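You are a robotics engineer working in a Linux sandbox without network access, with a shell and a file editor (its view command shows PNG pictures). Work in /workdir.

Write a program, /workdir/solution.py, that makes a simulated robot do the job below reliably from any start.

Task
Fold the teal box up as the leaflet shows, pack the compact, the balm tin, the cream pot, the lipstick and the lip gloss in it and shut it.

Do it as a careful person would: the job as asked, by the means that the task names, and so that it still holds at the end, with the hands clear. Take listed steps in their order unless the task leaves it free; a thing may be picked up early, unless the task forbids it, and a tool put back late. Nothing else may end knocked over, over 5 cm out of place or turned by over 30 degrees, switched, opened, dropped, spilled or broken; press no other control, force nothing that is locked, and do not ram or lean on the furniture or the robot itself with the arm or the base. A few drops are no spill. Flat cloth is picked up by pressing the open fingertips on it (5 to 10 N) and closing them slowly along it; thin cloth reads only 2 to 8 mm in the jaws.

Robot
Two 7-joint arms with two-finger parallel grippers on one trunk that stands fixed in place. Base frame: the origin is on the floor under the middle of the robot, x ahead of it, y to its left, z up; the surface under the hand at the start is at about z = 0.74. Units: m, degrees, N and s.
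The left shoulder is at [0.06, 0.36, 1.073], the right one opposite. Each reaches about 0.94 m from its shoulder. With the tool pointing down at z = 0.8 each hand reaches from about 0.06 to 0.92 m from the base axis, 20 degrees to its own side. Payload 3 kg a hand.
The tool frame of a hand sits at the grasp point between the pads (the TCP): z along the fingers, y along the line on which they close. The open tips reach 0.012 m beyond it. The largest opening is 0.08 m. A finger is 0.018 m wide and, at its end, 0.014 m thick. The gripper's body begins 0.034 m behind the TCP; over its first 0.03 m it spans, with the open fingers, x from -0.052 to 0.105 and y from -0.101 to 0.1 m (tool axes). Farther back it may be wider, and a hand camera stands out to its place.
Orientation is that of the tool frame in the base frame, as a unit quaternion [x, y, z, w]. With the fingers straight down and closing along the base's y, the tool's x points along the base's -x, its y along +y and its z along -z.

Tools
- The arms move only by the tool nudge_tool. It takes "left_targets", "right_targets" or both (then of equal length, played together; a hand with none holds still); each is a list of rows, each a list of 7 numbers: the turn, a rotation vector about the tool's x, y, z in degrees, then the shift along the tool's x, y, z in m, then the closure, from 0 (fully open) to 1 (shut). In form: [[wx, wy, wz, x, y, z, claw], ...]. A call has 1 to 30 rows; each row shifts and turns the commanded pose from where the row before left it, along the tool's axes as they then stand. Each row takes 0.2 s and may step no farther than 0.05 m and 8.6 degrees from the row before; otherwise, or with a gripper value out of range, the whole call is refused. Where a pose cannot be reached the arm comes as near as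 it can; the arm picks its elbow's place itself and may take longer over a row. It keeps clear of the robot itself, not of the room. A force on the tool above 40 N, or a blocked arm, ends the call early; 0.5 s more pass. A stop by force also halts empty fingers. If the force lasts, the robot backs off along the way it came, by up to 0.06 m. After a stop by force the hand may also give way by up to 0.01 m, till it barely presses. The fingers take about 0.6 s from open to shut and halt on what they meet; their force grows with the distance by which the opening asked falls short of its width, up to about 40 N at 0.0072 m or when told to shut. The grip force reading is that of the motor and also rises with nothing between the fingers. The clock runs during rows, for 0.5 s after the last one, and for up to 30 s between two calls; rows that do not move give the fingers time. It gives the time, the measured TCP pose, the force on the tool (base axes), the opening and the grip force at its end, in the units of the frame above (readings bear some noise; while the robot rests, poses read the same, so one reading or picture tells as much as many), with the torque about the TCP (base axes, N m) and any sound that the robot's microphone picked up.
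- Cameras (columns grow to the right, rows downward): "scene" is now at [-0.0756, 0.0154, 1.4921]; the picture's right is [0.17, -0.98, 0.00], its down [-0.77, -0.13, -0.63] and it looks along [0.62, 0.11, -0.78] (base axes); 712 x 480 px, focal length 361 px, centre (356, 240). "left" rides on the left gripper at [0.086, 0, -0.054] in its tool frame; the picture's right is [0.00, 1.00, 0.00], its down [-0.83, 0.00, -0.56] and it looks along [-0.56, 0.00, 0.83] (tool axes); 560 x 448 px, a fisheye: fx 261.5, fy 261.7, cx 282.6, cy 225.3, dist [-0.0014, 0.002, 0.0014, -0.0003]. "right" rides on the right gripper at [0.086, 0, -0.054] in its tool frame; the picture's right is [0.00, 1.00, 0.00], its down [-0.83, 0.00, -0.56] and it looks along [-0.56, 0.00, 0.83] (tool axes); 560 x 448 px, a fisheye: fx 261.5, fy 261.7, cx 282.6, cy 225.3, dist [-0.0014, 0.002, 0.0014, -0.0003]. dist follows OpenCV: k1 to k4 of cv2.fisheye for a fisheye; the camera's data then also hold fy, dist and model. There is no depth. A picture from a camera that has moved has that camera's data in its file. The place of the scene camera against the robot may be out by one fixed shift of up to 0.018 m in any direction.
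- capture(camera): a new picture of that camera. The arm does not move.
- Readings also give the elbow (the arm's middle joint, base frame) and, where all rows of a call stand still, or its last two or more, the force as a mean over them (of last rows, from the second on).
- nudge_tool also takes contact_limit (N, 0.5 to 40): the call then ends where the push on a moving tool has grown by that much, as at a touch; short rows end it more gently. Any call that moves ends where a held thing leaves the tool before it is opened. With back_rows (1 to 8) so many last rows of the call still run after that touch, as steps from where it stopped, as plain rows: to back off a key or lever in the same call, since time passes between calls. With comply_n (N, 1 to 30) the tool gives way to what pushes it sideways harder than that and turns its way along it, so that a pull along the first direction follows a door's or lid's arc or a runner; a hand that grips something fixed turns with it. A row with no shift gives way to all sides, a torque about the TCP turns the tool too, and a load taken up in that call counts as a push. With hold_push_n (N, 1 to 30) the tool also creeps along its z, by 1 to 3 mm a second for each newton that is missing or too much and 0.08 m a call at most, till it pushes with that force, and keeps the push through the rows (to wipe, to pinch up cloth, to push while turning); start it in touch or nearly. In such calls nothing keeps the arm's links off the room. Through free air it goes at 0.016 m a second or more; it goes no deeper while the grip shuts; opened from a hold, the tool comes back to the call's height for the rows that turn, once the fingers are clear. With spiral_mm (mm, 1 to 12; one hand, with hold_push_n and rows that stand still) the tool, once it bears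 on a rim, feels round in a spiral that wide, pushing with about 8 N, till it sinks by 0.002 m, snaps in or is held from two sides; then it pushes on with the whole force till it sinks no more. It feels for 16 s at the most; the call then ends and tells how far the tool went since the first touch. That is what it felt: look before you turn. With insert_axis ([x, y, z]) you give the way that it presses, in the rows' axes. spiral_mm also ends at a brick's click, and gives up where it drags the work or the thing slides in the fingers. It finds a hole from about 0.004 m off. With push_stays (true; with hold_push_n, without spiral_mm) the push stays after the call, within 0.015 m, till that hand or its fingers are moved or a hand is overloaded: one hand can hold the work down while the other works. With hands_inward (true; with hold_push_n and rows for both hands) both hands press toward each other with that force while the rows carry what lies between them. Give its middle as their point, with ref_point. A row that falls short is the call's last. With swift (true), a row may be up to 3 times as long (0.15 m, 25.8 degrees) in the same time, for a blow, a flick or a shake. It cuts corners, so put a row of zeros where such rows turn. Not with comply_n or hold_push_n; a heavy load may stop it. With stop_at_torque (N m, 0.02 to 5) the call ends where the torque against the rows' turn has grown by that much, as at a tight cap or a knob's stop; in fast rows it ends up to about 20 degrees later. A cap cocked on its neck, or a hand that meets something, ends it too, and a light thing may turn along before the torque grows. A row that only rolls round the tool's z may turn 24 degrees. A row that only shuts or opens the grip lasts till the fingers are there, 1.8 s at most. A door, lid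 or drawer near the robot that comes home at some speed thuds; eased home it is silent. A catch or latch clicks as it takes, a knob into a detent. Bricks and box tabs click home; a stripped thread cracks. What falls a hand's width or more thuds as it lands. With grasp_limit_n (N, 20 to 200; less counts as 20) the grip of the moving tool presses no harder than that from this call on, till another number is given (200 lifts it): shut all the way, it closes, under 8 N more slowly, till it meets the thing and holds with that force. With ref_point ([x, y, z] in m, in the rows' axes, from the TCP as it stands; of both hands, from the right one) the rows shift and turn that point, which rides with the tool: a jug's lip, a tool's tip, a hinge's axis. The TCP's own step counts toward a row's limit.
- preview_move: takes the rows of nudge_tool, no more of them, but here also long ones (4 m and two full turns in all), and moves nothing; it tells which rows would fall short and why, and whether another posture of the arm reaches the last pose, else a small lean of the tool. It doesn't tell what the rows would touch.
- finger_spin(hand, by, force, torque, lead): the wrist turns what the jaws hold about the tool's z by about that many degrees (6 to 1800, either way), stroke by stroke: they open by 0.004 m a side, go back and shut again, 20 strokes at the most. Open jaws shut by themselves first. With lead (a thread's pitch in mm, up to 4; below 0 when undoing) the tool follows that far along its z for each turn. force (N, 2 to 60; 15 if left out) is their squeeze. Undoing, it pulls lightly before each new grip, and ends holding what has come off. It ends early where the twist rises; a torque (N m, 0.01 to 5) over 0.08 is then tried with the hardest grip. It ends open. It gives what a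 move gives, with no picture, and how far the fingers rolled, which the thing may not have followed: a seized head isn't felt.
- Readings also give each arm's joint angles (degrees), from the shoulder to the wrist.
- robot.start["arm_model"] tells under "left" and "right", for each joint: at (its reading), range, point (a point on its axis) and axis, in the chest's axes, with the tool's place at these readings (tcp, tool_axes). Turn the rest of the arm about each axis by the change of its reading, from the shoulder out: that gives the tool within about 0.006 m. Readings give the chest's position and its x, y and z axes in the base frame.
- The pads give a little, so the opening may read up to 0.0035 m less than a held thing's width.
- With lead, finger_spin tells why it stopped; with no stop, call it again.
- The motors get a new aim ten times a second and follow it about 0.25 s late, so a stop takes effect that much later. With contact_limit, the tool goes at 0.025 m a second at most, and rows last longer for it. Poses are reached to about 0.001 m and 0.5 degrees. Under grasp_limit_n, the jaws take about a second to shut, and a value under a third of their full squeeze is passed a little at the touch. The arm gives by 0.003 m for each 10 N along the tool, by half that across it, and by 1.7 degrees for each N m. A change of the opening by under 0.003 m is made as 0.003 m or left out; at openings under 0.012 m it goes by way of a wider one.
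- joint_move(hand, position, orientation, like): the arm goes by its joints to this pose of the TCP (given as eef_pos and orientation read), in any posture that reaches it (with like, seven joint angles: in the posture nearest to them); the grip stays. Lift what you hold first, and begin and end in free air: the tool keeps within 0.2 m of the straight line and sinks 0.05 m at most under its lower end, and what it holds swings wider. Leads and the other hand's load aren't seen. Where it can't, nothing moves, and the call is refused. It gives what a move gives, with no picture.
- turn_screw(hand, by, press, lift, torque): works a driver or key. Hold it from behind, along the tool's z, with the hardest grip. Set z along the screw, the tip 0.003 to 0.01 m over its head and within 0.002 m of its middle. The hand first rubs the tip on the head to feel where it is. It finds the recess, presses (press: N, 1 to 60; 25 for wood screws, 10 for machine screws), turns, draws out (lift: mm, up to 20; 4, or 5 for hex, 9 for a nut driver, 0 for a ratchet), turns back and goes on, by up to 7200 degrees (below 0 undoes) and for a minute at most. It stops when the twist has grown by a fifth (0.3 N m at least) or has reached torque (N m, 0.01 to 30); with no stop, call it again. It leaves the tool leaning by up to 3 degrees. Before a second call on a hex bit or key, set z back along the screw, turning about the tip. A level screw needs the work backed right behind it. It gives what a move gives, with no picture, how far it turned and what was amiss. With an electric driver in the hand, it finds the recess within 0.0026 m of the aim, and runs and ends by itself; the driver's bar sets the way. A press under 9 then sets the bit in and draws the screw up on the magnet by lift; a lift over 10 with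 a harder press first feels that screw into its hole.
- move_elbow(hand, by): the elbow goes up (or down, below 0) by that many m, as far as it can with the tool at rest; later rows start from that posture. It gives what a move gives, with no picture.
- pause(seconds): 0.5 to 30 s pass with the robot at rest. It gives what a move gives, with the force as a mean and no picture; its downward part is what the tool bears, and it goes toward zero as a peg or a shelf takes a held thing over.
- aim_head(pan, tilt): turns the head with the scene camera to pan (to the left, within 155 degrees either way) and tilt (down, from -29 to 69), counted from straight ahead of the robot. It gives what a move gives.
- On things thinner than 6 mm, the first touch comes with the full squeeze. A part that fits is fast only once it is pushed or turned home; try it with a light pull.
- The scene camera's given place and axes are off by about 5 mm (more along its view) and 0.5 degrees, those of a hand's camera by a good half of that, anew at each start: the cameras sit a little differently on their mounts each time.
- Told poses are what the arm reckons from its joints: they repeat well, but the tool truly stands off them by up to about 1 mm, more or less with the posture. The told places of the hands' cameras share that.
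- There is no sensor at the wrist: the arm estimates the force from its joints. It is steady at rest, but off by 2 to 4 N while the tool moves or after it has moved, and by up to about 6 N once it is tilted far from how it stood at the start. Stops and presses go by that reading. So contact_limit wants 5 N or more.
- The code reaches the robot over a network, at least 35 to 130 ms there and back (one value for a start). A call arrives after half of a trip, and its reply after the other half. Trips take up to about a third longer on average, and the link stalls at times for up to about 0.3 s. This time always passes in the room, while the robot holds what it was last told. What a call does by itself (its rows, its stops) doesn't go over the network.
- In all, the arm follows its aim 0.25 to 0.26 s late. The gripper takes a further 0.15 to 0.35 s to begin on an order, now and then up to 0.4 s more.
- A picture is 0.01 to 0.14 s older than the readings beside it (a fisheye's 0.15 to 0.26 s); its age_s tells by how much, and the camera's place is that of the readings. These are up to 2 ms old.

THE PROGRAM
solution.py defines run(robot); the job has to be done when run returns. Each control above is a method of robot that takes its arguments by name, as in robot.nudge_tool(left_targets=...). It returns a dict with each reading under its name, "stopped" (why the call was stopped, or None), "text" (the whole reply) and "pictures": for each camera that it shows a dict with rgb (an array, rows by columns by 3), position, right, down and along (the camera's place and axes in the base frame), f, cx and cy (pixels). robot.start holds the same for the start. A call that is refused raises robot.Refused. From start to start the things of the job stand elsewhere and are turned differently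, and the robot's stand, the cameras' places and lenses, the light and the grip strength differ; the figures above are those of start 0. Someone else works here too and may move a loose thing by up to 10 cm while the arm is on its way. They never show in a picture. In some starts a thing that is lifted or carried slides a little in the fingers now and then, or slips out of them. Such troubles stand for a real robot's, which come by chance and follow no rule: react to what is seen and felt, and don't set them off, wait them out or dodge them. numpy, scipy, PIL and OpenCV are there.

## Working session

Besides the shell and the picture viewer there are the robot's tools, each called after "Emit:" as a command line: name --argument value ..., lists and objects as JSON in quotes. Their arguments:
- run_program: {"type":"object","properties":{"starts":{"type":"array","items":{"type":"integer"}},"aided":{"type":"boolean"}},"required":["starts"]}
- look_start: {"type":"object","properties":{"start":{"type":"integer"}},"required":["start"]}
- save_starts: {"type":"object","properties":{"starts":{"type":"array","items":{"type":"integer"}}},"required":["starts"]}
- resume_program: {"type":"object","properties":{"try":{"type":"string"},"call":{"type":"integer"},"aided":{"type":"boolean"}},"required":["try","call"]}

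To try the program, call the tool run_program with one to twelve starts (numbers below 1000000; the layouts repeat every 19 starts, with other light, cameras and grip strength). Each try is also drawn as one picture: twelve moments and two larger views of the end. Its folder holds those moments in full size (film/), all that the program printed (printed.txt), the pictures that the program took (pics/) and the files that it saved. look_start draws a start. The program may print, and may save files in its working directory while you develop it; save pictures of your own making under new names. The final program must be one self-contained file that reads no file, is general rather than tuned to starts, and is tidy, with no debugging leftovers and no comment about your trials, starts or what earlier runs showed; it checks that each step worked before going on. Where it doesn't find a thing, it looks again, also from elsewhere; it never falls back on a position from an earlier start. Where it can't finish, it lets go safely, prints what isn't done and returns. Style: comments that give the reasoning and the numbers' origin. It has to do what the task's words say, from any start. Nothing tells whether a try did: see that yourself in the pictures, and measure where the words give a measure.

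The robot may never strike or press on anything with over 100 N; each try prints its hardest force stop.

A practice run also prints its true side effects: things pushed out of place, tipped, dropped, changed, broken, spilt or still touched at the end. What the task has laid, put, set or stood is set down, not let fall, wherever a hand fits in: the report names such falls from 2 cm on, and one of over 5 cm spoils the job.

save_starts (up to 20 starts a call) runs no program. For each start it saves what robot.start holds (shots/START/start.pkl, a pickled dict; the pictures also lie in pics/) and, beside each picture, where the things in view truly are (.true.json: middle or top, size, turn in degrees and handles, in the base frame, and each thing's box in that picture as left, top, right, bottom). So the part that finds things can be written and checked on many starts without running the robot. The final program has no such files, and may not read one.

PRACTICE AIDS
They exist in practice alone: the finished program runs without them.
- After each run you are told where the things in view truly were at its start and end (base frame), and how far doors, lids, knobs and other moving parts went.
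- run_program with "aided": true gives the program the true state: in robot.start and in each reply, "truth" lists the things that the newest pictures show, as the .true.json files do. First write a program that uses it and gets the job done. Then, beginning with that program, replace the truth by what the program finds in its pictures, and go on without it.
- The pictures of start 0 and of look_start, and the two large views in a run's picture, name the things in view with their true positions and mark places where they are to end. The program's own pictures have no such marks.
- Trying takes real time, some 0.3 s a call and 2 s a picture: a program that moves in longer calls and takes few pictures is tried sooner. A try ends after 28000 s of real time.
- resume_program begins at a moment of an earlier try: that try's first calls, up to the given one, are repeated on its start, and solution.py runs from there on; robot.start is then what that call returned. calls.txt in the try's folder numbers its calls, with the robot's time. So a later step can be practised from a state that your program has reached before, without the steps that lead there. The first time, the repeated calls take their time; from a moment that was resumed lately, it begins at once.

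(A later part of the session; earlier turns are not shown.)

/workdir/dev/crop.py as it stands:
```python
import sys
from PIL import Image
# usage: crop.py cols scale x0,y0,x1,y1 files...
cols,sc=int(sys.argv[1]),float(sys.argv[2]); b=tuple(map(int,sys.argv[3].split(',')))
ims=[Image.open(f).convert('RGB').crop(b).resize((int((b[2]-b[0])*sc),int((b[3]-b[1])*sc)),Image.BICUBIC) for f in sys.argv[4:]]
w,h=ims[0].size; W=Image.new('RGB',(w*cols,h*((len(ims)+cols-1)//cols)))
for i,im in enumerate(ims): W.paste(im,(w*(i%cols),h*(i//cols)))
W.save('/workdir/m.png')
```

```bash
        """Update one thing's place from the views; False if it isn't there.

        Clutter scores up to about 0.9, and up to 0.6 for the tin, which has only its rim to go by.
        """
        others = [other for other in self.goods if other is not thing and other.place is not None]
        score, place = find_thing(views, thing, self.board, area, extent, others if thing.colour in ("plain", "pink") else [])
        if score > (0.7 if thing.colour == "plain" else 1.05):
            thing.place = place
            return True
        return False

    def survey(self):
        """Find the blank, the board and the goods, and calibrate both hand cameras on the blank."""
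        # The search begins in the middle of what both arms reach, at the told height of the table.
        self.box = Frame([540, -100, 740 + BOARD_HEIGHT])
        self.scan_for_box()
        self.park(RIGHT)
        self.feel_level()
        views = self.calibrate(LEFT, [((-30, 130, 70), 120), ((0, 30, 170), 90), ((0, 150, 150), 260), ((0, 10, 170), 180)])
        views += self.survey_views()
        self.board = find_board(views, self.box)
        for thing in sorted(self.goods, key=lambda thing: thing.colour in ("plain", "pink")):
            self.spot_thing(thing, views[-4:], self.board.place.moved(300, -50), (200, 240))
        self.park(LEFT)
        self.calibrate(RIGHT, [((30, -240, 70), 270), ((0, -40, 170), 340), ((0, -220, 150), 180), ((0, -40, 170), 200)])
        self.home = self.box

    def pin(self, hand, x, y, axes, gap=0):
        """Hold the card down with about 20 N, enough against the push that lifts an edge."""
        self.hover(hand, [x, y, 120], axes, gap)
        self.move(hand, Way([x, y, 22]), Way([x, y, 8], step=6), Way([x, y, -1], step=1.5))
        if not self.bear(hand, 7, -12):
            raise Trouble("the card was not felt under the holding hand")

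    def pin_front_wall(self):
        """The left hand holds the tray by its front wall, leaning out of the way of the lid."""
        self.hover(LEFT, [-20, 90, 140], down(90), 0)
        self.move(LEFT, Way([-20, 80, 90], down(90, 0, 40)), Way([-20, 70, 65]), Way([-20, 70, 56], step=1.5))
        if not self.bear(LEFT, 3, 50):
            raise Trouble("the front wall was not felt under the holding hand")

    def unpin(self, hand):
        self.move(hand, Way(self.aim(hand) + 15 * Z, step=5))
        self.park(hand)

    def grip_card(self, hand, *ways):
        """Follow the ways with the jaws astride a panel and close on it."""
        self.move(hand, *ways, Way(gap=0))
        if not 0.4 < self.gap(hand) < 5:
            raise Trouble("the jaws did not close on the card")

    def shortfall(self, frame, needs):
        """By how many mm in all the box, standing at `frame`, misses what the next step needs."""
        def depth(points):  # behind the middle of the board
            return -self.board.place.into(frame.out(points))[..., 1]

        edge = self.board.width / 2
        # The leaflet may stand 18 behind the board; it leans back by 30 degrees.
        body = np.concatenate([needs["body"], needs["swept"]])
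        misses = [np.max(depth(body) - (body[:, 2] + BOARD_HEIGHT) * 0.577) - edge - 18,
                  np.abs(depth(lifted(PANELS["base"][3], 0))).max() - edge - 8,
                  self.board.distance_from(frame.out(needs["footing"])).max(),
                  self.radius(LEFT, frame.out(needs["left"])).max() - MOST_RADIUS,
                  self.radius(RIGHT, frame.out(needs["right"])).max() - MOST_RADIUS,
                  LEAST_RADIUS - self.radius(RIGHT, frame.out(needs["right"])).min()]
        swept = frame.out(needs["swept"])
        misses += [0.5 * (12 - thing.distance_from(swept).min()) for thing in self.goods if thing.place is not None]
        return np.maximum(misses, 0).sum()

    def arrange(self, left, right, body, footing=((0, 0, 0),), homeward=False):
        """If need be, drag the box by its near side to where the next step can be done.

        `left` and `right` are points that the hands must reach, `body` points of a
        gripper that must stay off the leaflet, `footing` points where a finger needs bare board.
        """
        card = [lifted(along_outline(PANELS[name][3], 25)[0], 0) @ axes.T + shift
                for name, (axes, shift) in folded(self.angles).items()]
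        needs = dict(left=left, right=right, body=body, footing=footing, swept=np.concatenate([*card, footing]))
        square = self.board.place.moved(0, 0, -90)
        wanted = (self.home if homeward else self.box).origin

        def cost(frame):
            return (self.shortfall(frame, needs) + 0.03 * np.linalg.norm(frame.origin - wanted)
                    + 0.3 * abs(frame.yaw - square.yaw))

        goal = min((square.moved(x, y) for x, y in product(range(-80, 81, 5), range(-130, 151, 10))), key=cost)
        if cost(self.box) < cost(goal) + 1:
            return
        self.park(RIGHT)
        hold, axes = vec(-HALF_X, 0, 18), down(90)
        self.hover(LEFT, hold + 92 * Z, axes, 36)
        self.grip_card(LEFT, Way(hold + 60 * Z), Way(hold, step=25))
        end = self.box.into(goal.out(hold)) + 0.5 * Z
        # The goods lie toward +y: move away from them first, or toward them last.
        corner = vec(hold[0], end[1], end[2]) if end[1] < 0 else vec(end[0], hold[1], end[2])
        self.move(LEFT, Way(corner, step=8), Way(end, turn(Z, goal.yaw - self.box.yaw) @ axes, step=6), Way(gap=36))
        self.box = goal
        self.move(LEFT, Way(hold + 92 * Z))


E
cat > src/g_fold.py <<'E'
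# ------------------------------------------------------------------- folding

# A crease keeps half of the angle it was bent to, and 0.6 of it when held this long.
SETTING_TIME = 12.0


def lid_point(back, slope, x, out, above):
    """A point `out` from the lid's hinge and `above` its inner face; both angles count from lying flat."""
    return vec(x, -HALF_Y - (WALL - 0.5) * cosd(back) - out * cosd(slope) + above * sind(slope),
               CARD / 2 + (WALL - 0.5) * sind(back) + out * sind(slope) + above * cosd(slope))


class Folder(Bench):
    """The leaflet's folding steps."""

    def lift_edge(self, hand, name, along, length, heading, bite=3.0, sag=0.0):
        """Swing a flat panel up to 70 degrees, so that it springs back to about 35 and a finger fits under it.

        Card this thin can't be pinched off the board. The back of a finger is pressed `bite` mm
        against its edge and carries it up by friction. `sag` allows for creases within the panel.
        """
        _, hinge, outward, _ = PANELS[name]
        axes = down(heading, *(-3 * outward[:2]))  # leaning in, so that the finger's corner is lowest

        def finger(out, z):
            return hinge + along + (out + FINGER) * outward + z * Z

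        def on_edge(angle):
            radius = length - sag * angle / 70
            return Way(finger(radius * cosd(angle) - bite - min(angle / 20, 1), radius * sind(angle) + floor))

        above = finger(length + 6, 70)
        cramped = self.radius(hand, self.box.out(above)) < LEAST_RADIUS + 40
        view = self.hover(hand, above, turn(Y, 8 * cramped) @ axes, 0)
        for attempt in range(4):
            if self.measure(view, name, range(0, 106, 3)) > 20:
                return
            if attempt == 3 or attempt and not self.refit(view):
                raise Trouble(f"the panel {name} did not come up")
            self.move(hand, Way(finger(length + 6, 20), axes), Way(finger(length + 6, 5), step=8),
                      Way(finger(length + 4, -1.5), step=1.3))
            # The tip must brush the board, or be as low where the card hangs over its edge.
            floor = self.tip(hand)[2] - 0.6 if self.bear(hand, 2.3, -4) else -0.5 - attempt
            self.move(hand, Way(finger(length + 4, floor)), Way(on_edge(0).at, step=2.5))
            self.move(hand, *map(on_edge, (2, 4, 7, 10, 14, 18, 22, 26, 30, 36, 43, 50, 57, 64, 70)), Way(), Way(),
                      Way(finger(length + 8, length * sind(70)), step=15))
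            view = self.snap(hand)
            bite += 0.7

    def crease(self, hand, name, along, length, angle, axes, hold=SETTING_TIME, half=FINGER):
        """Push a lifted panel over to `angle` with the shut fingers, `half` thick, and let it spring back."""
        _, hinge, outward, _ = PANELS[name]

        def finger(out, z):
            return hinge + along + (out + half) * outward + z * Z

        def pushing(angle):
            if angle < 90:  # the panel's edge rides on the finger's back; later the tip bears on its face
                return Way(finger(length * cosd(angle) - np.interp(angle, [60, 90], [2, -CARD / 2]),
                                  length * sind(angle) - 9))
            return Way(finger((length - 10) * cosd(angle) + CARD / 2 * sind(angle),
                              (length - 10) * sind(angle) + CARD / 2 * (1 - cosd(angle))))

        self.move(hand, Way(axes=axes), Way(finger(length + 8, 8), step=12), *map(pushing, np.linspace(20, angle, 20)))
        self.wait(hold)
        self.angles[name] = rest = angle * (0.6 if hold == SETTING_TIME else 0.5)
        self.move(hand, *map(pushing, np.linspace(angle, 68, 8)[1:]), Way(finger(length, 90)))
        if self.measure(self.snap(hand), name, np.arange(rest - 60, rest + 7, 3)) < rest - 20:
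            raise Trouble(f"the crease of the panel {name} did not set")
        self.angles[name] = rest

    def fold_near_side(self):
        self.pin(RIGHT, 65, -50, down(270, 0, -20))
        self.lift_edge(LEFT, ("side", NEAR), 50 * Y, WALL, 90)
        self.crease(LEFT, ("side", NEAR), 50 * Y, WALL, 150, down(90, 3, 12))
        self.unpin(RIGHT)

    def fold_far_side(self):
        finger = HALF_X + WALL + 6 + FINGER
        self.arrange(left=[(-30, 112, 0)], right=[(finger, -50, 0)], body=[(finger + HAND_SPAN, -50, 46)])
        self.pin(LEFT, -30, 112, down(180, 3), FULL_GAP)
        self.lift_edge(RIGHT, ("side", FAR), -50 * Y, WALL, 270)
        self.crease(RIGHT, ("side", FAR), -50 * Y, WALL, 150, down(270, -3, -12))
        self.park(RIGHT)
        self.unpin(LEFT)

    def fold_ear(self, hand, side, end):
        """Grip an ear and turn it about its upright crease; a mere push would tip the side over."""
        def holding(angle, z=35, step=25):
            at = vec(side * (HALF_X - 34 * sind(angle)), end * (EAR_HINGE + 34 * cosd(angle)), z)
            return Way(at, down(180 + side * end * (angle - 90)), step=step)

        name = ("ear", side, end)
        start = self.angles.get(name, 0)
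        if start > 75:
            return
        above = holding(start, 85)
        self.travel(hand, above.at, above.axes, 36)
        self.grip_card(hand, holding(start))
        for angle in (90, 142):
            self.move(hand, *map(holding, np.linspace(start, angle, 12)[1:]))
            self.angles[name], start = angle / 2, angle
        self.wait(SETTING_TIME)
        self.angles[name] = 85
        self.squeeze(hand, *map(holding, np.linspace(142, 84, 9)[1:]), Way(gap=20), holding(84, 90))

    def fold_ears(self, end):
        """Each hand folds the ears at its own end while the other holds the far end of the blank."""
        out = EAR_HINGE + 34
        self.arrange(left=[(HALF_X, out, 0), (75, 45, 0)], right=[(-HALF_X, -out, 0), (-80, -45, 0)],
                     body=[(HALF_X + HAND_SPAN, 0, 81)])
        worker, holder = (RIGHT, LEFT) if end == BACK else (LEFT, RIGHT)
        if end == BACK:
            self.pin(holder, 0, 165, down(90, 0, 10))
        else:
            self.pin(holder, 0, -200, down(270, 0, -10))
        for side in (FAR, NEAR):
            self.fold_ear(worker, side, end)
        self.park(worker)
        self.unpin(holder)

    def fold_front_wall(self):
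        """Raise the front wall, roll its inner half over the ears and click its two tabs into the base."""
        x, length, gap = -24, FRONT_EDGE - HALF_Y, 34
        self.arrange(left=[(x, 50, 0)], right=[(HALF_X, -40, 0)], body=[(HALF_X + HAND_SPAN, -60, 63)],
                     footing=[(x + dx, FRONT_EDGE + dy, 0) for dx, dy in product((-12, 12), (15, 45))])
        self.park(LEFT)
        self.hover(RIGHT, [HALF_X, -40, 110], down(270, 0, -22), 36)
        self.grip_card(RIGHT, Way([HALF_X, -40, 80]), Way([HALF_X, -40, 28], step=25))
        if "rim" not in self.angles:
            self.lift_edge(LEFT, "front", x * X, length, 180, bite=2.5, sag=4)

        def leading_finger(out, z, step=6):
            return Way([x, HALF_Y + 0.5 + out + FINGER + gap / 2, z], step=step)

        # The leading finger pushes the wall up against the ears, rides over its top and takes the
        # inner half down, which leaves the doubled wall between the jaws.
        self.travel(LEFT, leading_finger(118, 100).at, down(180), gap)
        arc = ((97, 37), (86, 53), (72, 68), (58, 78), (42, 86), (25, 90), (5, 91), (-12, 89), (-27, 82),
               (-36, 70), (-39, 62), (-41, 55), (-42, 48, 3), (-44, 40, 3), (-44, 12, 3))
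        self.move(LEFT, leading_finger(110, 30, 15), *(leading_finger(*point) for point in arc))
        self.angles.update(front=90, rim=90, inner=90)
        for gap in (26, 18, 13, 0):  # the outer finger stays at the wall's face
            self.squeeze(LEFT, Way([x, HALF_Y + 2 - max(gap, 7) / 2, 12], gap=gap, step=2), Way(), Way())
        self.move(LEFT, Way(gap=30), Way([x, 72, 70]))
        # The tabs drop into their slots when the wall is pinched to its thickness and its rim pressed down.
        for _ in range(4):
            self.move(LEFT, Way([0, 72.5, 68], gap=24), Way(), Way([0, 72.5, 20], step=15))
            self.squeeze(LEFT, Way(gap=6))
            self.move(LEFT, Way(gap=24), Way([0, 72, 64]))
            self.move(LEFT, Way(gap=0), Way([0, 68, 58]), Way([0, 68, 50], step=1.5), Way(), Way([0, 70, 68], step=8))
            if self.clicks >= 2:
                return self.let_go()
        raise Trouble("the front wall's tabs did not click home")

    def pin_lid(self):
        """Leaning by 24 degrees keeps the left hand clear of the right and adds 60 to its reach."""
        self.pin(LEFT, -30, -140, down(90, 0, 24))

    def fold_wing(self, side):
        """The wings are set at about 100 degrees, so that they go inside the sides by themselves."""
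        finger = (side * (LID_HALF + WING + 6 + FINGER), -228, 0)
        self.arrange(left=[(-30, -85, 0)], right=[finger], body=[(max(finger[0], -30) + HAND_SPAN, -228, 46)],
                     footing=[(side * (LID_HALF + WING + 12), -228, 0), (20, TUCK_HINGE - TUCK - 25, 0)])
        self.pin_lid()
        self.lift_edge(RIGHT, ("wing", side), -228 * Y, WING, 270)
        self.crease(RIGHT, ("wing", side), -225 * Y, WING, 168, down(270, -3 * side, -12))
        self.park(RIGHT)
        self.unpin(LEFT)

    def fold_tuck(self):
        """The tuck is only half set: its spring against the front wall is all that keeps the lid shut."""
        finger = (20, TUCK_HINGE - TUCK - 25, 0)
        self.arrange(left=[(-30, -85, 0)], right=[(0, -320, 0)], body=[(HAND_SPAN, -300, 54)], footing=[finger])
        self.pin_lid()
        self.lift_edge(RIGHT, "tuck", 20 * X, TUCK, 180)
        self.crease(RIGHT, "tuck", 0 * X, TUCK, 105, down(270, 0, -6), hold=0.5, half=FINGER_SIDE)
        self.park(RIGHT)
        self.unpin(LEFT)

    def raise_back_wall(self):
        """Stand the back wall up by the far wing. The lid's weight takes it back to about 33 degrees."""
        def holding(back, slope):
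            axes = turn(X, -slope) @ turn(Y, -11) @ down(270, 0, -35)  # the wing leans in by 11
            return Way(lid_point(back, slope, 92, 80, 27), axes, step=12)

        if not any(thing.packed for thing in self.goods):
            self.arrange(left=[(55, -38, 0)], right=[(10, -300, 0), (10, -150, 0)],
                         body=[(92 + HAND_SPAN, -206, 55)], homeward=True)
        self.pin_front_wall()
        path = [(back, np.interp(back, [0, 30, 88], [0, 30, 70]))
                for back in np.linspace(self.angles.get("back", 0), 88, 10)]
        first, last = holding(*path[0]), holding(40, 38)
        self.travel(RIGHT, first.at - 80 * first.axes[:, 2], first.axes, 36)
        self.grip_card(RIGHT, first)
        self.move(RIGHT, *(holding(*point) for point in path[1:]))
        self.angles["back"] = 33
        self.wait(8)
        self.move(RIGHT, holding(76, 62), holding(64, 54), holding(52, 46), last, Way(gap=36),
                  Way(last.at - 70 * last.axes[:, 2]))
        self.park(RIGHT)
        self.unpin(LEFT)
        if self.measure(self.snap("scene"), "back", range(0, 61, 2)) < 20:
            raise Trouble("the back wall fell flat again")
        self.measure(self.view_from(LEFT, [-20, 60, 160], 110), "back", range(20, 61))


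E
cat > src/h_pack.py <<'E'
# ------------------------------------------------------- packing and shutting

GRIP_HEIGHT = 7.5      # tips above a thing's foot; in the box the gripper's body then just clears the walls
GRIP_FORCE = 20        # the gentlest grip there is; the pot would crack under the full squeeze
CARRY_HEIGHT = 68      # takes a thing's foot 6 over the walls
# Where each thing goes (x, y, the hand's heading). Of the layouts that hold all five in one layer,
# this one was optimised for the widest gap, about 6, round each thing and the fingers that set it down.
LAYOUT = {"compact": (36, 30, 94), "balm tin": (52, -34, 141), "cream pot": (-43, 37, 90),
          "lipstick": (-53, -27, 80), "lip gloss": (-5, -16, 92)}
INSIDE = Thing("inside", (200, 140, 0), "teal", 180)


class Packer(Folder):
    """Packing with the left hand, on whose side the goods lie, and shutting with both."""

    def in_box(self, thing):
        return INSIDE.distance(self.box.into(thing.place.origin)) < 0

    def clearance(self, thing, points):
        """The least distance from points in the base frame to the tray's walls and the other goods."""
        walls = np.abs(INSIDE.distance(self.box.into(points)) - 3) - 3
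        return min([walls.min()] + [other.distance_from(points).min() for other in self.goods
                                    if other is not thing and other.place is not None])

    def finger_room(self, thing, place, heading):
        """How much wider than the thing each jaw can open at this heading."""
        finger = along_outline(rectangle(-FINGER_SIDE, FINGER_SIDE, 0, FINGER), 5)[0] + [0, thing.width / 2]
        fingers = Frame(place.origin, self.box.yaw + heading).out(lifted(np.r_[finger, -finger], 0))
        return self.clearance(thing, fingers)

    def room(self, thing, place, heading):
        """The gap round a thing and the fingers, were it set down there."""
        grid = lifted(list(product(np.linspace(-0.5, 0.5, 11) * thing.length, np.linspace(-0.5, 0.5, 11) * thing.width)), 0)
        body = place.out(grid[thing.distance(grid) < 0.5])
        return min(self.clearance(thing, body), self.finger_room(thing, place, heading))

    def grip_heading(self, thing):
        """A heading with room for the fingers; near 180 the gripper's body stays clear of what stands behind."""
        step = 15 if thing.round else min(thing.symmetry, 180)
        headings = np.arange((thing.place.yaw - self.box.yaw - 60) % step + 60, 240, step)
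        return max(headings, key=lambda heading: min(self.finger_room(thing, thing.place, heading), 14)
                   - 0.03 * abs(heading - 165))

    def search_for(self, thing):
        """Look all over the board, the table behind it and the box."""
        views = []
        for heading in (150, 90):
            views += [self.view_from(LEFT, [0, y, 160], heading) for y in (40, 200, 360)] + self.survey_views()
            if self.spot_thing(thing, views, self.board.place.moved(170, -50), (370, 260)):
                return
        thing.place = None
        raise Trouble(f"the {thing.name} was not found")

    def grip_pose(self, thing):
        """Where the tips go, the tool's axes and the gap to come down with."""
        heading = self.grip_heading(thing)
        gap = thing.width + 2 * np.clip(self.finger_room(thing, thing.place, heading) / 2, 3, 10)
        inward = unit((self.box.into(self.shoulders[LEFT]) - self.box.into(thing.place.origin)) * [1, 1, 0])
        lean = np.clip((self.radius(LEFT, thing.place.origin) - MOST_RADIUS + 5) / 3, 0, 25)
        axes = turn(np.cross(Z, inward), lean) @ down(heading)
        at = self.box.into(thing.place.origin) + GRIP_HEIGHT * Z
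        corners = lifted(rectangle(-12, 12, -gap / 2 - 16, gap / 2 + 16), 0) @ axes.T
        ground = np.where(self.board.distance_from(self.box.out(at + corners)) < 4, 0, -BOARD_HEIGHT)
        at[2] = max(at[2] + CARD * self.in_box(thing), np.max(ground - corners[:, 2]) + 2)
        return at, axes, gap

    def come_over(self, thing):
        """Look at a thing with the camera above it, where its height doesn't matter, then from the grip's line."""
        for _ in range(5):
            if thing.place is None:
                self.search_for(thing)
            before, heading = thing.place, self.grip_heading(thing)
            middle = self.box.into(before.origin)
            station = lifted(middle[:2], 105) - 55 * vec(cosd(heading), sind(heading), 0)
            station[1] = max(station[1], -40)  # the open lid stands behind
            if not self.spot_thing(thing, [self.view_from(LEFT, station, heading)], before, (130, 130)):
                thing.place = None
                continue
            place = thing.place
            if np.linalg.norm((place.origin - before.origin)[:2]) > 15:
                continue
            at, axes, gap = self.grip_pose(thing)
            self.travel(LEFT, lifted(at[:2], CARRY_HEIGHT), axes, FULL_GAP)
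            if (self.spot_thing(thing, [self.snap(LEFT)], place, (60, 60))
                    and np.linalg.norm((thing.place.origin - place.origin)[:2]) < 10):
                thing.place = place
                return at, axes, gap
        raise Trouble(f"the {thing.name} was not seen in the same place twice")

    def holds(self, thing):
        return self.gaps[LEFT] == 0 and abs(self.gap(LEFT) - thing.width) < 7

    def pick(self, thing):
        """Grip a thing and lift it just over its neighbours."""
        at, axes, gap = self.come_over(thing)
        self.move(LEFT, Way(gap=gap))
        if self.feel(LEFT, Way(at + 25 * Z, step=5), Way(at, step=2.5)):
            if self.tip(LEFT)[2] > at[2] + 5:
                raise Trouble(f"the fingers met something on the way down to the {thing.name}")
            self.move(LEFT, Way(self.aim(LEFT) + 1.5 * Z))
        self.move(LEFT, Way(gap=0), grasp_limit_n=GRIP_FORCE)
        if not self.holds(thing):
            raise Trouble(f"the jaws did not close on the {thing.name}")
        thing.packed = False
        self.move(LEFT, Way(lifted(at[:2], 40), step=10))

    def carry(self, thing, goal, axes=None):
        """Carry the held thing over `goal`, as low as the way allows."""
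        start = self.aim(LEFT)
        path = np.linspace(start[:2], goal[:2], int(np.linalg.norm(goal[:2] - start[:2]) / 25) + 2)
        heights = np.where(INSIDE.distance(path) < max(thing.length / 2, 45) + 30, CARRY_HEIGHT, 40)
        first = Rotation.from_matrix(self.box.axes.T @ self.aims[LEFT][1])
        swing = np.zeros(3) if axes is None else (first.inv() * Rotation.from_matrix(axes)).as_rotvec()
        try:
            self.move(LEFT, *(Way([*point, z], (first * Rotation.from_rotvec(swing * part)).as_matrix(), step=28)
                              for point, z, part in zip(path, heights, np.linspace(0, 1, len(path)))))
        finally:
            thing.place = self.box.moved(*self.tip(LEFT)[:2], thing.place.yaw)
        if not self.holds(thing):
            raise Trouble(f"the {thing.name} slipped out of the fingers")

    def set_down(self, thing, level, slack):
        """Lower the held thing till it stands, and let go. False, still holding it, if it lands too high."""
        at = lifted(self.aim(LEFT)[:2], level + GRIP_HEIGHT)
        self.feel(LEFT, Way(at + 12 * Z, step=4), Way(at - 12 * Z, step=1.3))
        if self.tip(LEFT)[2] > at[2] + 11:
            self.move(LEFT, Way(lifted(at[:2], CARRY_HEIGHT + 10), step=10))
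            return False
        self.move(LEFT, Way(gap=min(self.gap(LEFT) + slack, FULL_GAP)))
        self.move(LEFT, Way(at + 22 * Z, step=8), Way(lifted(at[:2], 100)))
        return True

    def put_on_board(self, thing):
        """Set the held thing down on a free part of the board, where it lies flat and in easy reach."""
        here = self.box.out(self.aim(LEFT))

        def merit(place):
            off_box = INSIDE.distance(self.box.into(place.origin)) * (self.box.into(place.origin)[1] > 0)
            return (min(self.clearance(thing, place.origin[None]), off_box - 15, 75)
                    - 0.05 * np.linalg.norm(place.origin - here) - max(self.radius(LEFT, place.origin) - 740, 0))

        place = max((self.board.place.moved(x, y) for x, y in product(range(0, 381, 15), range(-105, 106, 15))), key=merit)
        self.carry(thing, self.box.into(place.origin))
        if not self.set_down(thing, 4, 18):
            raise Trouble(f"there was no free place for the {thing.name}")

    def place_in_box(self, thing):
        """The planned place (x, y, heading, level), else the roomiest one, else the top of a packed thing."""
        def room(spot):
            return self.room(thing, self.box.moved(*spot), spot[2])

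        spot = LAYOUT[thing.name]
        if room(spot) < 3:
            spot = max(product(*(value + np.arange(-12, 13, 3) for value in spot)), key=room)
        if room(spot) < 1.5:
            spot = max(product(range(-70, 71, 7), range(-49, 50, 7), range(60, 240, 30)), key=room)
        bases = [other for other in self.goods if other.packed and other.width > 45]
        if room(spot) < 1 and bases:
            return (*np.clip(self.box.into(bases[0].place.origin)[:2], -40, 40), 180, CARD + bases[0].height)
        return (*spot, CARD)

    def pack(self, thing):
        """Put one thing in its place. One that leans on the board's edge or lies far off is laid handy first."""
        if self.holds(thing):
            self.put_on_board(thing)
        self.hover(LEFT, [-20, 60, 140], down(110), FULL_GAP)
        self.pick(thing)
        if self.board.distance_from(thing.place.origin) > -8 or self.radius(LEFT, thing.place.origin) > MOST_RADIUS:
            self.put_on_board(thing)
            self.pick(thing)
        x, y, heading, level = self.place_in_box(thing)
        self.carry(thing, vec(x, y), down(heading))
        if not self.refit(self.snap(LEFT)):
            x, y, heading, level = self.place_in_box(thing)
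        self.carry(thing, vec(x, y), down(heading))
        if not self.set_down(thing, level, 8):
            self.put_on_board(thing)
            raise Trouble(f"the {thing.name} met something in the box")
        thing.place = self.box.moved(x, y, heading)
        view = self.view_from(LEFT, [x, max(y - 55, -40), 105], 90)
        thing.packed = self.spot_thing(thing, [view], thing.place, (60, 60)) and self.in_box(thing)
        if not thing.packed:
            raise Trouble(f"the {thing.name} is not seen in the box")

    def lid_is_shut(self):
        """From the near side an open lid, or a tuck outside the front wall, shows in the silhouette."""
        view = self.view_from(LEFT, [-130, 90, 90], 165)
        self.measure(view, "lid", range(0, 95, 2))
        return self.angles["lid"] >= 86 and fold_angle(view, self.box, self.angles, "tuck", (92, 60)) > 90

    def shut(self):
        """The right hand swings the lid over while the left bends the tuck in behind the front wall."""
        def swinging(slope):
            # Pushed by its outer face, the lid first takes the back wall up and then bends at its own crease.
            back = np.interp(slope, [0, 45, 100], [0, 45, 89])
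            lean = np.interp(slope, [15, 35, 60, 120, 180], [-35, -45, -45, -25, -10])
            touch = lid_point(back, slope, 10, LID - 15, -CARD / 2)
            if slope < 45:  # at first the lid's edge rides on the side of the fingers
                touch = lid_point(back, slope, 10, LID, -CARD / 2) - 15 * vec(0, sind(lean), cosd(lean))
            return Way(touch - FINGER_SIDE * vec(0, cosd(lean), -sind(lean)), down(270, 0, lean), step=12)

        def on_lid(rise, out=70):
            touch = lid_point(89.5, 180 - rise, 10, out, -CARD / 2)
            return Way(touch - FINGER_SIDE * vec(0, cosd(25), sind(25)), down(270, 0, -25), step=12)

        def on_tuck(rise, bend, out):
            touch = lid_point(90, 180 - rise, 0, LID, 0) + turn(X, rise - bend) @ [0, out, CARD / 2]
            return Way(touch + FINGER_SIDE * vec(0, cosd(28), -sind(28)), down(90, 0, 28), step=12)

        if self.angles["back"] < 80:
            self.pin_front_wall()
            under = swinging(15)
            self.move(RIGHT, Way([50, -330, 200], down(270, 0, -20), 0), Way(under.at + [0, -50, 30], under.axes), under)
            self.move(RIGHT, *map(swinging, range(20, 121, 5)))
            self.move(LEFT, Way([-20, 85, 70], step=5), Way([-20, 220, 140], down(90, 0, 28)))  # loaded, it stays put
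            self.move(RIGHT, *map(swinging, range(125, 166, 5)), on_lid(20, 110), on_lid(26))
            self.angles.update(back=89, lid=60)
        else:
            self.hover(RIGHT, [10, -110, 200], down(270, 0, -25), 0)
            self.move(RIGHT, *map(on_lid, range(86, 25, -6)))
        first = on_tuck(26, 35, 30)
        self.move(LEFT, Way([0, 200, 170], first.axes, 0), Way(first.at + [0, 10, 20]), first)
        self.move(LEFT, *(on_tuck(26, bend, 30) for bend in range(42, 113, 7)))
        # Bent in past the right angle, the tuck's edge passes about 6 inside the front wall.
        for rise, bend, out in ((22, 111, 31), (19, 109, 32), (16, 106, 27), (13, 102, 20), (10, 98, 13)):
            self.play({LEFT: [on_tuck(rise, bend, out)], RIGHT: [on_lid(rise)]})
        self.move(LEFT, Way(self.aim(LEFT) + [0, 15, 8], step=5), Way([0, 220, 150]))
        self.move(RIGHT, Way(on_lid(7).at, step=1.5), Way(), Way())
        self.unpin(RIGHT)
        self.angles.update(lid=91, tuck=90)
        self.wait(10)
        if not self.lid_is_shut():
            self.angles["tuck"] = 55
            raise Trouble("the lid did not stay shut")

    def attempt(self, step, *arguments, tries=3):
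        """Do a step; after a mishap, clear the hands, find the box again and take the step up anew."""
        for left in reversed(range(tries)):
            try:
                return step(*arguments)
            except Trouble as trouble:
                print(f"Mishap: {trouble}.")
                if not left:
                    raise
                self.recover()

    def recover(self):
        """Set down what the left hand may hold, and bring both hands clear."""
        for thing in self.goods:
            if self.holds(thing) and thing.place is not None and thing.distance_from(self.measured(LEFT)[0]) < 0:
                self.put_on_board(thing)
        self.let_go()


def run(robot):
    job = Packer(robot)
    steps = [("finding the blank", job.survey),
             ("folding the near side", job.fold_near_side), ("folding the far side", job.fold_far_side),
             ("folding the back ears", job.fold_ears, BACK), ("folding the front ears", job.fold_ears, FRONT),
             ("locking the front wall", job.fold_front_wall),
             ("folding the far wing", job.fold_wing, FAR), ("folding the near wing", job.fold_wing, NEAR),
             ("folding the tuck", job.fold_tuck), ("raising the back wall", job.raise_back_wall),
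             *((f"packing the {thing.name}", job.pack, thing) for thing in job.goods),
             ("shutting the lid", job.shut)]
    try:
        while steps:
            job.attempt(*steps[0][1:], tries=6 if steps[0][1] == job.pack else 3)
            del steps[0]
    except Trouble:
        print("Not done: " + ", ".join(step[0] for step in steps) + ".")
    try:
        job.recover()
    except Trouble as trouble:
        print(f"The hands could not be parked: {trouble}.")
E
cat > dev/trace.py <<'E'


# ---- development tracing (truth is only logged, never used) ----
import pickle, traceback, sys, os
def log(*a):
    with open('log.txt','a') as f: f.write(' '.join(map(str,a)).replace(', ',',')+'\n')
def r1(v): return np.round(v,1).tolist()
_P=Packer
class Packer(_P):
    n=0; T={}; pics=0
    def call(s,name,**k):
        r=_P.call(s,name,**k); s.n+=1; s.pics+=name=='capture'
        s.T.update({t['name']:t for t in r.get('truth',[])})
        ex=[l for l in r['text'].split('\n') if l and not l.startswith(('left_','right_','chest','head','clock','stops so far')) and 'joints allow a turn' not in l]
        if name!='capture' and ex: log('   !',s.n,' | '.join(ex)[:130],r1(s.tip(LEFT)),r1(s.tip(RIGHT)))
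        return r
    def ang(s): return ' '.join(''.join(w[0] for w in n.split()[2:])+f"={t['now']:.0f}" for n,t in sorted(s.T.items()) if 'now' in t and abs(t['now'])>0.6)
    def err(s,n,f):
        b=s.T.get(n)
        return f"err{r1((f.origin-1000*np.array(b['centre']))[:2])},{(f.yaw-b['yaw']+45)%90-45:.1f}" if b else ''
    def refit(s,view):
        b=s.box; q=fit_box([view],b,s.angles)[1]
        if q<0.8: pickle.dump((view.picture,view.mount,view.clear>0,b.origin,b.yaw,dict(s.angles)),open(f'fit{s.n}.pkl','wb'))
        try: return _P.refit(s,view)
        finally: log(f'  {s.n} fit q{q:.2f} d{r1(b.into(s.box.origin)[:2])},{s.box.yaw-b.yaw:.1f}',s.err('teal box',s.box),sys._getframe(2).f_code.co_name)
    def measure(s,view,name,ch):
        a=_P.measure(s,view,name,ch); log(f'  {s.n} angle',name,round(a)); return a
    def bear(s,h,g,l):
        r=_P.bear(s,h,g,l); log(f'  {s.n} bear',h[0],r,r1(s.tip(h)[2]),r1(s.aim(h)[2]),r1(s.now[h+'_wrist_force'][2])); return r
    def calibrate(s,h,st):
        v=_P.calibrate(s,h,st); log('  cal',h,r1(s.mounts[h]),r1(s.box.origin),s.err('teal box',s.box)); return v
    def arrange(s,*a,**k):
        b=s.box; _P.arrange(s,*a,**k)
        if b is not s.box: log('  drag to',r1(s.box.origin[:2]),r1((s.box.origin-s.board.place.origin)[:2]))
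    def spot_thing(s,t,views,area,ext):
        r=_P.spot_thing(s,t,views,area,ext); log(f'  {s.n} spot',t.name,r,f'{LAST[0]:.2f}',r1(s.box.into(LAST[1].origin)),s.err(t.name,LAST[1]))
        return r
    def attempt(s,step,*a,**k):
        def traced(*a):
            try: step(*a)
            except Exception as e:
                log('FAIL',s.n,repr(e)[:120],[(f.name,f.lineno) for f in traceback.extract_tb(sys.exc_info()[2])][1:4],s.ang()); raise
        _P.attempt(s,traced,*a,**k); log('DONE',s.n,f"{s.now['clock']:.0f}s",step.__name__,s.ang() if step.__name__!='pack' else a[0].name)
        if step.__name__=='shut':
            for _ in range(2): s.snap('scene'); s.wait(30); log('LATER',s.ang())
            s.snap(LEFT)
_ft=find_thing
def find_thing(*a):
    global LAST
    LAST=_ft(*a); return LAST
E
cat > build.sh <<'E'
#!/bin/sh
# ./build.sh -> traced build; ./build.sh final -> plain
cd /workdir; cat src/[a-h]_*.py > solution.py; [ "$1" = final ] || cat dev/trace.py >> solution.py
python -m pyflakes solution.py 2>/dev/null; python -c "import solution"
E
chmod +x build.sh; python - <<'E'
s=open('/workdir/src/d_things.py').read()
s=s.replace('''        return np.all([right_level, *(''','''        on_table = board.place.into(points)[..., 1] < board.width / 2 + 20  # its edge is just before the board
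        return np.all([right_level, on_table, *(''')
open('/workdir/src/d_things.py','w').write(s)
import pickle
st=pickle.load(open('/workdir/shots/0/start.pkl','rb')); print([k for k in st], st['arm_model']['left']['point'][1], type(st['chest axes']))
E
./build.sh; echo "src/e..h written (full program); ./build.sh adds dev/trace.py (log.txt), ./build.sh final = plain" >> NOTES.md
```

```text
['stopped', 'text', 'clock', 'left_eef_pos', 'left_orientation', 'left_wrist_force', 'left_wrist_torque', 'left_opening', 'left_gripper_force', 'left_joint angles', 'left_elbow', 'right_eef_pos', 'right_orientation', 'right_wrist_force', 'right_wrist_torque', 'right_opening', 'right_gripper_force', 'right_joint angles', 'right_elbow', 'chest position', 'chest axes', 'head pan, tilt', 'pictures', 'arm_model'] [0.06, 0.36, 0.0] <class 'list'>
```

Emit:
run_program --starts '[21,28,34]' --aided true

```text
start 21: the program ran to its end; ended at 209 s after 99 calls; force stops 0; side effects: none; picture: runs/038_start21/film.png
truly, at the start (base frame, m): teal box middle [0.438, -0.194, 0.749], turned -180.0 degrees; compact middle [0.607, 0.061, 0.756], turned -42.0 degrees; teal box inside top [0.438, -0.195, 0.75], turned -180.0 degrees; balm tin middle [0.588, 0.212, 0.757], turned -53.0 degrees; cream pot middle [0.34, 0.065, 0.76], turned 15.0 degrees; lipstick middle [0.398, 0.132, 0.758], turned 103.0 degrees; lip gloss middle [0.261, 0.067, 0.757], turned 90.0 degrees; teal box left back ear middle [0.565, -0.294, 0.749], turned to 0.0 degrees (shut 90.0, open 0.0); teal t-shirt middle [0.747, 0.318, 0.784], its own corners (two of the hem, then the upper outer ends) [[0.653, 0.31, 0.744], [0.757, 0.337, 0.742], [0.666, 0.189, 0.752], [0.678, 0.378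, 0.741]], the middle of its top edge [0.857, 0.286, 0.744], 12% lying open; teal box left side middle [0.565, -0.194, 0.749], turned to 0.0 degrees (shut 90.0, open 0.0); teal box inner wall middle [0.438, -0.037, 0.749], turned to 0.0 degrees (shut 90.0, open 0.0); teal box left lid wing middle [0.556, -0.395, 0.749], turned to 0.0 degrees (shut 90.0, open 0.0); teal box back wall middle [0.438, -0.294, 0.749], turned to -0.0 degrees (shut 90.0, open 0.0); kit board middle [0.43, -0.205, 0.744], turned -90.0 degrees; teal box left front ear middle [0.565, -0.092, 0.749], turned to -0.0 degrees (shut 90.0, open 0.0); teal box wall top middle [0.438, -0.065, 0.749], turned to 0.0 degrees (shut 90.0, open 0.0)
truly, at the end (base frame, m): teal box middle [0.442, -0.195, 0.749], turned 180.0 degrees; teal box inside top [0.442, -0.196, 0.75], turned 180.0 degrees; balm tin middle [0.589, 0.212, 0.757], turned -53.0 degrees; cream pot middle [0.341, 0.065, 0.76], turned 15.0 degrees; lipstick middle [0.399, 0.132, 0.758], turned 103.0 degrees; lip gloss middle [0.262, 0.067, 0.757], turned 90.0 degrees; teal box lid flap middle [0.441, -0.485, 0.749], turned to 0.0 degrees (shut 90.0, open 0.0); teal box inner wall middle [0.442, -0.038, 0.749], turned to -0.0 degrees (shut 90.0, open 0.0); teal box lid middle [0.441, -0.392, 0.749], turned to -0.0 degrees (shut 90.0, open 0.0); teal box left lid wing middle [0.559, -0.396, 0.749], turned to 0.0 degrees (shut 90.0, open 0.0); teal box wall top middle [0.442, -0.066, 0.749], turned to -0.0 degrees (shut 90.0, open 0.0); teal box right front ear middle [0.334, -0.094, 0.775], turned to -13.1 degrees (shut 90.0, open 0.0); teal box front wall middle [0.442, -0.094, 0.749], turned to 0.0 degrees (shut 90.0, open 0.0); teal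 box right lid wing middle [0.324, -0.396, 0.749], turned to 0.0 degrees (shut 90.0, open 0.0); teal box back wall middle [0.442, -0.295, 0.749], turned to 0.0 degrees (shut 90.0, open 0.0); teal box left front ear middle [0.569, -0.093, 0.749], turned to 0.0 degrees (shut 90.0, open 0.0)
truly, parts that move: teal box left back ear turns from 90 (shut) to 0 (open) degrees: 0 at the start, 0 to 0.1 on the way, 0.1 at the end; teal box left side turns from 90 (shut) to 0 (open) degrees: 0 at the start, 0 to 0.1 on the way, 0.1 at the end; teal box inner wall turns from 90 (shut) to 0 (open) degrees: 0 at the start, 0 to 0 on the way, -0 at the end; teal box left lid wing turns from 90 (shut) to 0 (open) degrees: 0 at the start, 0 to 0 on the way, 0 at the end; teal box back wall turns from 90 (shut) to 0 (open) degrees: -0 at the start, -0 to 0.1 on the way, 0 at the end; teal box left front ear turns from 90 (shut) to 0 (open) degrees: -0 at the start, -0 to -0 on the way, 0 at the end; teal box wall top turns from 90 (shut) to 0 (open) degrees: 0 at the start, 0 to 0 on the way, -0 at the end; teal box lid flap turns from 90 (shut) to 0 (open) degrees: 0 at the start, 0 to 0 on the way, 0 at the end
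Mishap: the crease of the panel ('side', -1) did not set.
Mishap: the crease of the panel ('side', -1) did not set.
Mishap: the crease of the panel ('side', -1) did not set.
Not done: folding the near side, folding the far side, folding the back ears, folding the front ears, locking the front wall, folding the far wing, folding the near wing, folding the tuck, raising the back wall, packing the compact, packing the balm tin, packing the cream pot, packing the lipstick, packing the lip gloss, shutting the lid.

start 28: the program ran to its end; ended at 191 s after 96 calls; force stops 1, the hardest at 40 N; side effects: none; picture: runs/038_start28/film.png
truly, at the start (base frame, m): teal box middle [0.488, -0.044, 0.749], turned 180.0 degrees; compact middle [0.456, 0.353, 0.757], turned 180.0 degrees; teal box inside top [0.488, -0.045, 0.75], turned 180.0 degrees; balm tin middle [0.444, 0.242, 0.757], turned -58.0 degrees; cream pot middle [0.616, 0.184, 0.76], turned -85.0 degrees; lipstick middle [0.471, 0.163, 0.758], turned 9.0 degrees; lip gloss middle [0.35, 0.203, 0.757], turned -26.0 degrees; kit board middle [0.48, -0.055, 0.744], turned -90.0 degrees; teal box back wall middle [0.488, -0.145, 0.749], turned to -0.0 degrees (shut 90.0, open 0.0); teal box front wall middle [0.488, 0.057, 0.749], turned to -0.0 degrees (shut 90.0, open 0.0); teal box right side middle [0.361, -0.044, 0.749], turned to 0.0 degrees (shut 90.0, open 0.0); teal box left side middle [0.615, -0.044, 0.749], turned to 0.0 degrees (shut 90.0, open 0.0); teal box wall top middle [0.488, 0.085, 0.749], turned to -0.0 degrees (shut 90.0, open 0.0); teal box right back ear middle [0.361, -0.144, 0.749], turned to 0.0 degrees (shut 90.0, open 0.0); teal box left back ear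 middle [0.615, -0.144, 0.749], turned to 0.0 degrees (shut 90.0, open 0.0); teal box right front ear middle [0.361, 0.058, 0.749], turned to -0.0 degrees (shut 90.0, open 0.0)
truly, at the end (base frame, m): teal box middle [0.492, -0.044, 0.749], turned 180.0 degrees; compact middle [0.456, 0.353, 0.757], turned 180.0 degrees; teal box inside top [0.492, -0.045, 0.75], turned 180.0 degrees; balm tin middle [0.444, 0.242, 0.757], turned -58.0 degrees; cream pot middle [0.616, 0.184, 0.76], turned -85.0 degrees; lipstick middle [0.471, 0.163, 0.758], turned 9.0 degrees; lip gloss middle [0.35, 0.203, 0.757], turned -26.0 degrees; teal box lid flap middle [0.491, -0.334, 0.749], turned to 0.0 degrees (shut 90.0, open 0.0); teal box inner wall middle [0.492, 0.113, 0.749], turned to -0.0 degrees (shut 90.0, open 0.0); teal box lid middle [0.491, -0.242, 0.749], turned to -0.0 degrees (shut 90.0, open 0.0); teal box wall top middle [0.492, 0.085, 0.749], turned to -0.0 degrees (shut 90.0, open 0.0); teal box left lid wing middle [0.609, -0.245, 0.749], turned to 0.0 degrees (shut 90.0, open 0.0); teal box right front ear middle [0.384, 0.057, 0.775], turned to -13.0 degrees (shut 90.0, open 0.0); teal box front wall middle [0.492, 0.057, 0.749], turned to 0.0 degrees (shut 90.0, open 0.0); teal box right lid wing middle [0.374, -0.245, 0.749], turned to 0.0 degrees (shut 90.0, open 0.0); teal box left front ear middle [0.618, 0.058, 0.749], turned to 0.0 degrees (shut 90.0, open 0.0)
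truly, parts that move: teal box back wall turns from 90 (shut) to 0 (open) degrees: -0 at the start, -0 to 0.1 on the way, 0 at the end; teal box front wall turns from 90 (shut) to 0 (open) degrees: -0 at the start, -0 to -0 on the way, 0 at the end; teal box right side turns from 90 (shut) to 0 (open) degrees: 0 at the start, 0 to 149 on the way, 88.9 at the end; teal box left side turns from 90 (shut) to 0 (open) degrees: 0 at the start, 0 to 0.1 on the way, 0.1 at the end; teal box wall top turns from 90 (shut) to 0 (open) degrees: -0 at the start, -0 to -0 on the way, -0 at the end; teal box right back ear turns from 90 (shut) to 0 (open) degrees: 0 at the start, -13 to 0 on the way, -13 at the end; teal box left back ear turns from 90 (shut) to 0 (open) degrees: 0 at the start, 0 to 0.2 on the way, 0.2 at the end; teal box right front ear turns from 90 (shut) to 0 (open) degrees: -0 at the start, -27.7 to -0 on the way, -13 at the end
Mishap: the crease of the panel ('side', -1) did not set.
Mishap: stopped in row 9 (left hand): the force on the tool passed its limit at 40 N (the readings are from after the stop); the commanded pose is now the measured one.
Mishap: the crease of the panel ('side', -1) did not set.
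Not done: folding the near side, folding the far side, folding the back ears, folding the front ears, locking the front wall, folding the far wing, folding the near wing, folding the tuck, raising the back wall, packing the compact, packing the balm tin, packing the cream pot, packing the lipstick, packing the lip gloss, shutting the lid.

start 34: the program ran to its end; ended at 206 s after 99 calls; force stops 0; side effects: none; picture: runs/038_start34/film.png
truly, at the start (base frame, m): teal box middle [0.634, -0.166, 0.749], turned 168.0 degrees; compact middle [0.654, 0.293, 0.757], turned 121.0 degrees; teal box inside top [0.634, -0.167, 0.75], turned 168.0 degrees; balm tin middle [0.624, 0.075, 0.757], turned 10.0 degrees; cream pot middle [0.734, 0.193, 0.76], turned -22.0 degrees; lipstick middle [0.853, 0.169, 0.75], turned -36.0 degrees; lip gloss middle [0.498, 0.061, 0.757], turned 52.0 degrees; teal box back wall middle [0.613, -0.264, 0.749], turned to -0.0 degrees (shut 90.0, open 0.0); kit board middle [0.63, -0.105, 0.744], turned -90.0 degrees; teal box right side middle [0.51, -0.139, 0.749], turned to 0.0 degrees (shut 90.0, open 0.0); teal box right back ear middle [0.489, -0.237, 0.749], turned to 0.0 degrees (shut 90.0, open 0.0); teal box front wall middle [0.656, -0.067, 0.749], turned to -0.0 degrees (shut 90.0, open 0.0); teal box left side middle [0.759, -0.192, 0.749], turned to 0.0 degrees (shut 90.0, open 0.0); teal box wall top middle [0.662, -0.039, 0.749], turned to 0.0 degrees (shut 90.0, open 0.0); teal box left back ear middle [0.737, -0.29, 0.749], turned to 0.0 degrees (shut 90.0, open 0.0); teal box lid middle [0.593, -0.359, 0.749], turned to 0.0 degrees (shut 90.0, open 0.0)
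truly, at the end (base frame, m): teal box middle [0.639, -0.167, 0.749], turned 168.0 degrees; compact middle [0.654, 0.293, 0.757], turned 121.0 degrees; teal box inside top [0.639, -0.168, 0.75], turned 168.0 degrees; balm tin middle [0.625, 0.075, 0.757], turned 10.0 degrees; cream pot middle [0.735, 0.193, 0.76], turned -22.0 degrees; lipstick middle [0.853, 0.169, 0.75], turned -36.0 degrees; lip gloss middle [0.499, 0.061, 0.757], turned 52.0 degrees; teal box lid flap middle [0.577, -0.451, 0.749], turned to 0.0 degrees (shut 90.0, open 0.0); teal box inner wall middle [0.672, -0.013, 0.749], turned to -0.0 degrees (shut 90.0, open 0.0); teal box lid middle [0.597, -0.36, 0.749], turned to -0.0 degrees (shut 90.0, open 0.0); teal box wall top middle [0.666, -0.041, 0.749], turned to -0.0 degrees (shut 90.0, open 0.0); teal box right front ear middle [0.555, -0.046, 0.775], turned to -12.8 degrees (shut 90.0, open 0.0); teal box left lid wing middle [0.711, -0.388, 0.749], turned to 0.0 degrees (shut 90.0, open 0.0); teal box front wall middle [0.66, -0.068, 0.749], turned to 0.0 degrees (shut 90.0, open 0.0); kit board middle [0.631, -0.105, 0.744], turned -90.0 degrees; teal box right lid wing middle [0.481, -0.339, 0.749], turned to 0.0 degrees (shut 90.0, open 0.0)
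truly, parts that move: teal box back wall turns from 90 (shut) to 0 (open) degrees: -0 at the start, -0 to 0.1 on the way, 0 at the end; teal box right side turns from 90 (shut) to 0 (open) degrees: 0 at the start, 0 to 149.7 on the way, 89.5 at the end; teal box right back ear turns from 90 (shut) to 0 (open) degrees: 0 at the start, -13 to 0 on the way, -12.8 at the end; teal box front wall turns from 90 (shut) to 0 (open) degrees: -0 at the start, -0 to -0 on the way, 0 at the end; teal box left side turns from 90 (shut) to 0 (open) degrees: 0 at the start, 0 to 0.1 on the way, 0.1 at the end; teal box wall top turns from 90 (shut) to 0 (open) degrees: 0 at the start, 0 to 0 on the way, -0 at the end; teal box left back ear turns from 90 (shut) to 0 (open) degrees: 0 at the start, 0 to 0.1 on the way, 0.1 at the end; teal box lid turns from 90 (shut) to 0 (open) degrees: 0 at the start, -0.1 to 0 on the way, -0 at the end
Mishap: the crease of the panel ('side', -1) did not set.
Mishap: the crease of the panel ('side', -1) did not set.
Mishap: the crease of the panel ('side', -1) did not set.
Not done: folding the near side, folding the far side, folding the back ears, folding the front ears, locking the front wall, folding the far wing, folding the near wing, folding the tuck, raising the back wall, packing the compact, packing the balm tin, packing the cream pot, packing the lipstick, packing the lip gloss, shutting the lid.
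```

```bash
cd /workdir && head -24 runs/038_start28/log.txt | cut -c1-200; grep -h -E "cal|spot" runs/038_start{21,34}/log.txt; ls runs/038_start28/pics/*.png | sed -n '17,22p' | xargs python dev/crop.py 3 0.9 0,0,560,448
```

```text
   ! 5 stopped in row 25 (left hand): the force on the tool changed by as much as was asked; the commanded pose now lies on the row's lin [-19.9,30.5,2.2] [49.6,-330.2,190.0]
  6 bear l True 2.1 -0.8 6.1
  cal left [1.9,2.8,-1.9,-0.0,-0.2,0.2] [488.0,-43.1,748.4] err[0.0,0.9],0.0
  30 spot compact True 1.39 [-31.6,400.3,0.0] err[0.3,4.2],0.0
  30 spot cream pot True 1.56 [126.6,228.5,0.0] err[-1.5,1.4],-5.0
  30 spot lipstick True 1.59 [-17.7,207.8,0.0] err[-0.7,1.7],0.0
  30 spot balm tin True 1.74 [-44.0,286.7,0.0] err[-0.1,1.6],-32.0
  30 spot lip gloss True 1.51 [-137.3,246.7,0.0] err[0.6,0.5],-1.0
  cal right [3.0,-1.1,-0.9,-0.0,-0.2,0.4] [488.3,-44.4,748.4] err[0.3,-0.4],-0.1
DONE 43 68s survey 
  46 fit q1.00 d[-0.2,0.9],-0.0 err[0.1,0.5],-0.1 pin
  48 bear r True 4.6 -2.3 16.6
  51 fit q1.00 d[0.3,0.2],0.0 err[0.4,0.7],-0.1 lift_edge
  51 angle ('side',-1) 3
  52 bear l True 0.6 -1.4 4.6
  56 angle ('side',-1) 36
  61 angle ('side',-1) 69
FAIL 61 Trouble("the crease of the panel ('side',-1) did not set") [('fold_near_side',856),('crease',850)] rfe=-11 rs=88
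  68 fit q0.77 d[1.4,-0.2],-0.3 err[-0.2,0.5],-0.4 pin
  70 bear r True 4.7 -2.2 17.3
  73 fit q0.85 d[0.7,0.8],0.3 err[0.5,1.3],-0.1 lift_edge
  73 angle ('side',-1) 66
   ! 74 stopped in row 9 (left hand): the force on the tool passed its limit at 40 N (the readings are from after the stop); the commanded [-172.9,50.0,13.3] [64.8,-50.4,5.1]
FAIL 74 Halted('stopped in row 9 (left hand): the force on the tool passed its limit at 40 N (the readings are from after the st [('fold_near_side',856),('crease',845),('move',538)] rbe=-11 rfe=-11 rs
  cal left [-1.1,2.6,-4.1,-0.6,0.1,-0.3] [438.5,-192.9,748.6] err[0.5,1.1],0.1
  30 spot compact True 1.50 [168.1,255.3,-6.0] err[-0.9,1.8],4.0
  30 spot cream pot True 1.72 [-97.5,259.7,0.0] err[0.4,1.6],-15.0
  30 spot lipstick True 1.51 [-40.1,325.5,0.0] err[-0.3,0.5],1.0
  30 spot balm tin True 1.44 [149.0,404.6,0.0] err[-1.4,-0.0],-37.0
  30 spot lip gloss True 1.29 [-176.7,260.7,-6.0] err[0.2,0.4],0.0
  cal right [-2.3,2.0,6.7,0.3,-0.2,-0.3] [438.0,-194.0,748.6] err[0.0,-0.0],-0.0
  cal left [0.8,0.7,-1.0,0.1,-0.1,0.1] [634.2,-166.4,748.1] err[0.2,-0.4],-0.3
  30 spot compact True 1.11 [-76.3,451.0,0.0] err[1.4,-2.4],0.0
  30 spot cream pot True 1.66 [21.1,371.6,0.0] err[-0.3,-0.7],22.0
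  30 spot lipstick True 1.39 [139.1,372.6,-6.0] err[-3.8,-0.7],-1.0
  30 spot balm tin True 1.89 [-61.1,234.5,0.0] err[0.3,0.7],-10.0
  30 spot lip gloss True 1.74 [-181.2,193.6,0.0] err[0.2,0.3],0.0
  cal right [0.4,2.6,-4.8,-0.0,-0.1,0.4] [633.9,-165.9,748.1] err[-0.1,0.1],-0.1
```

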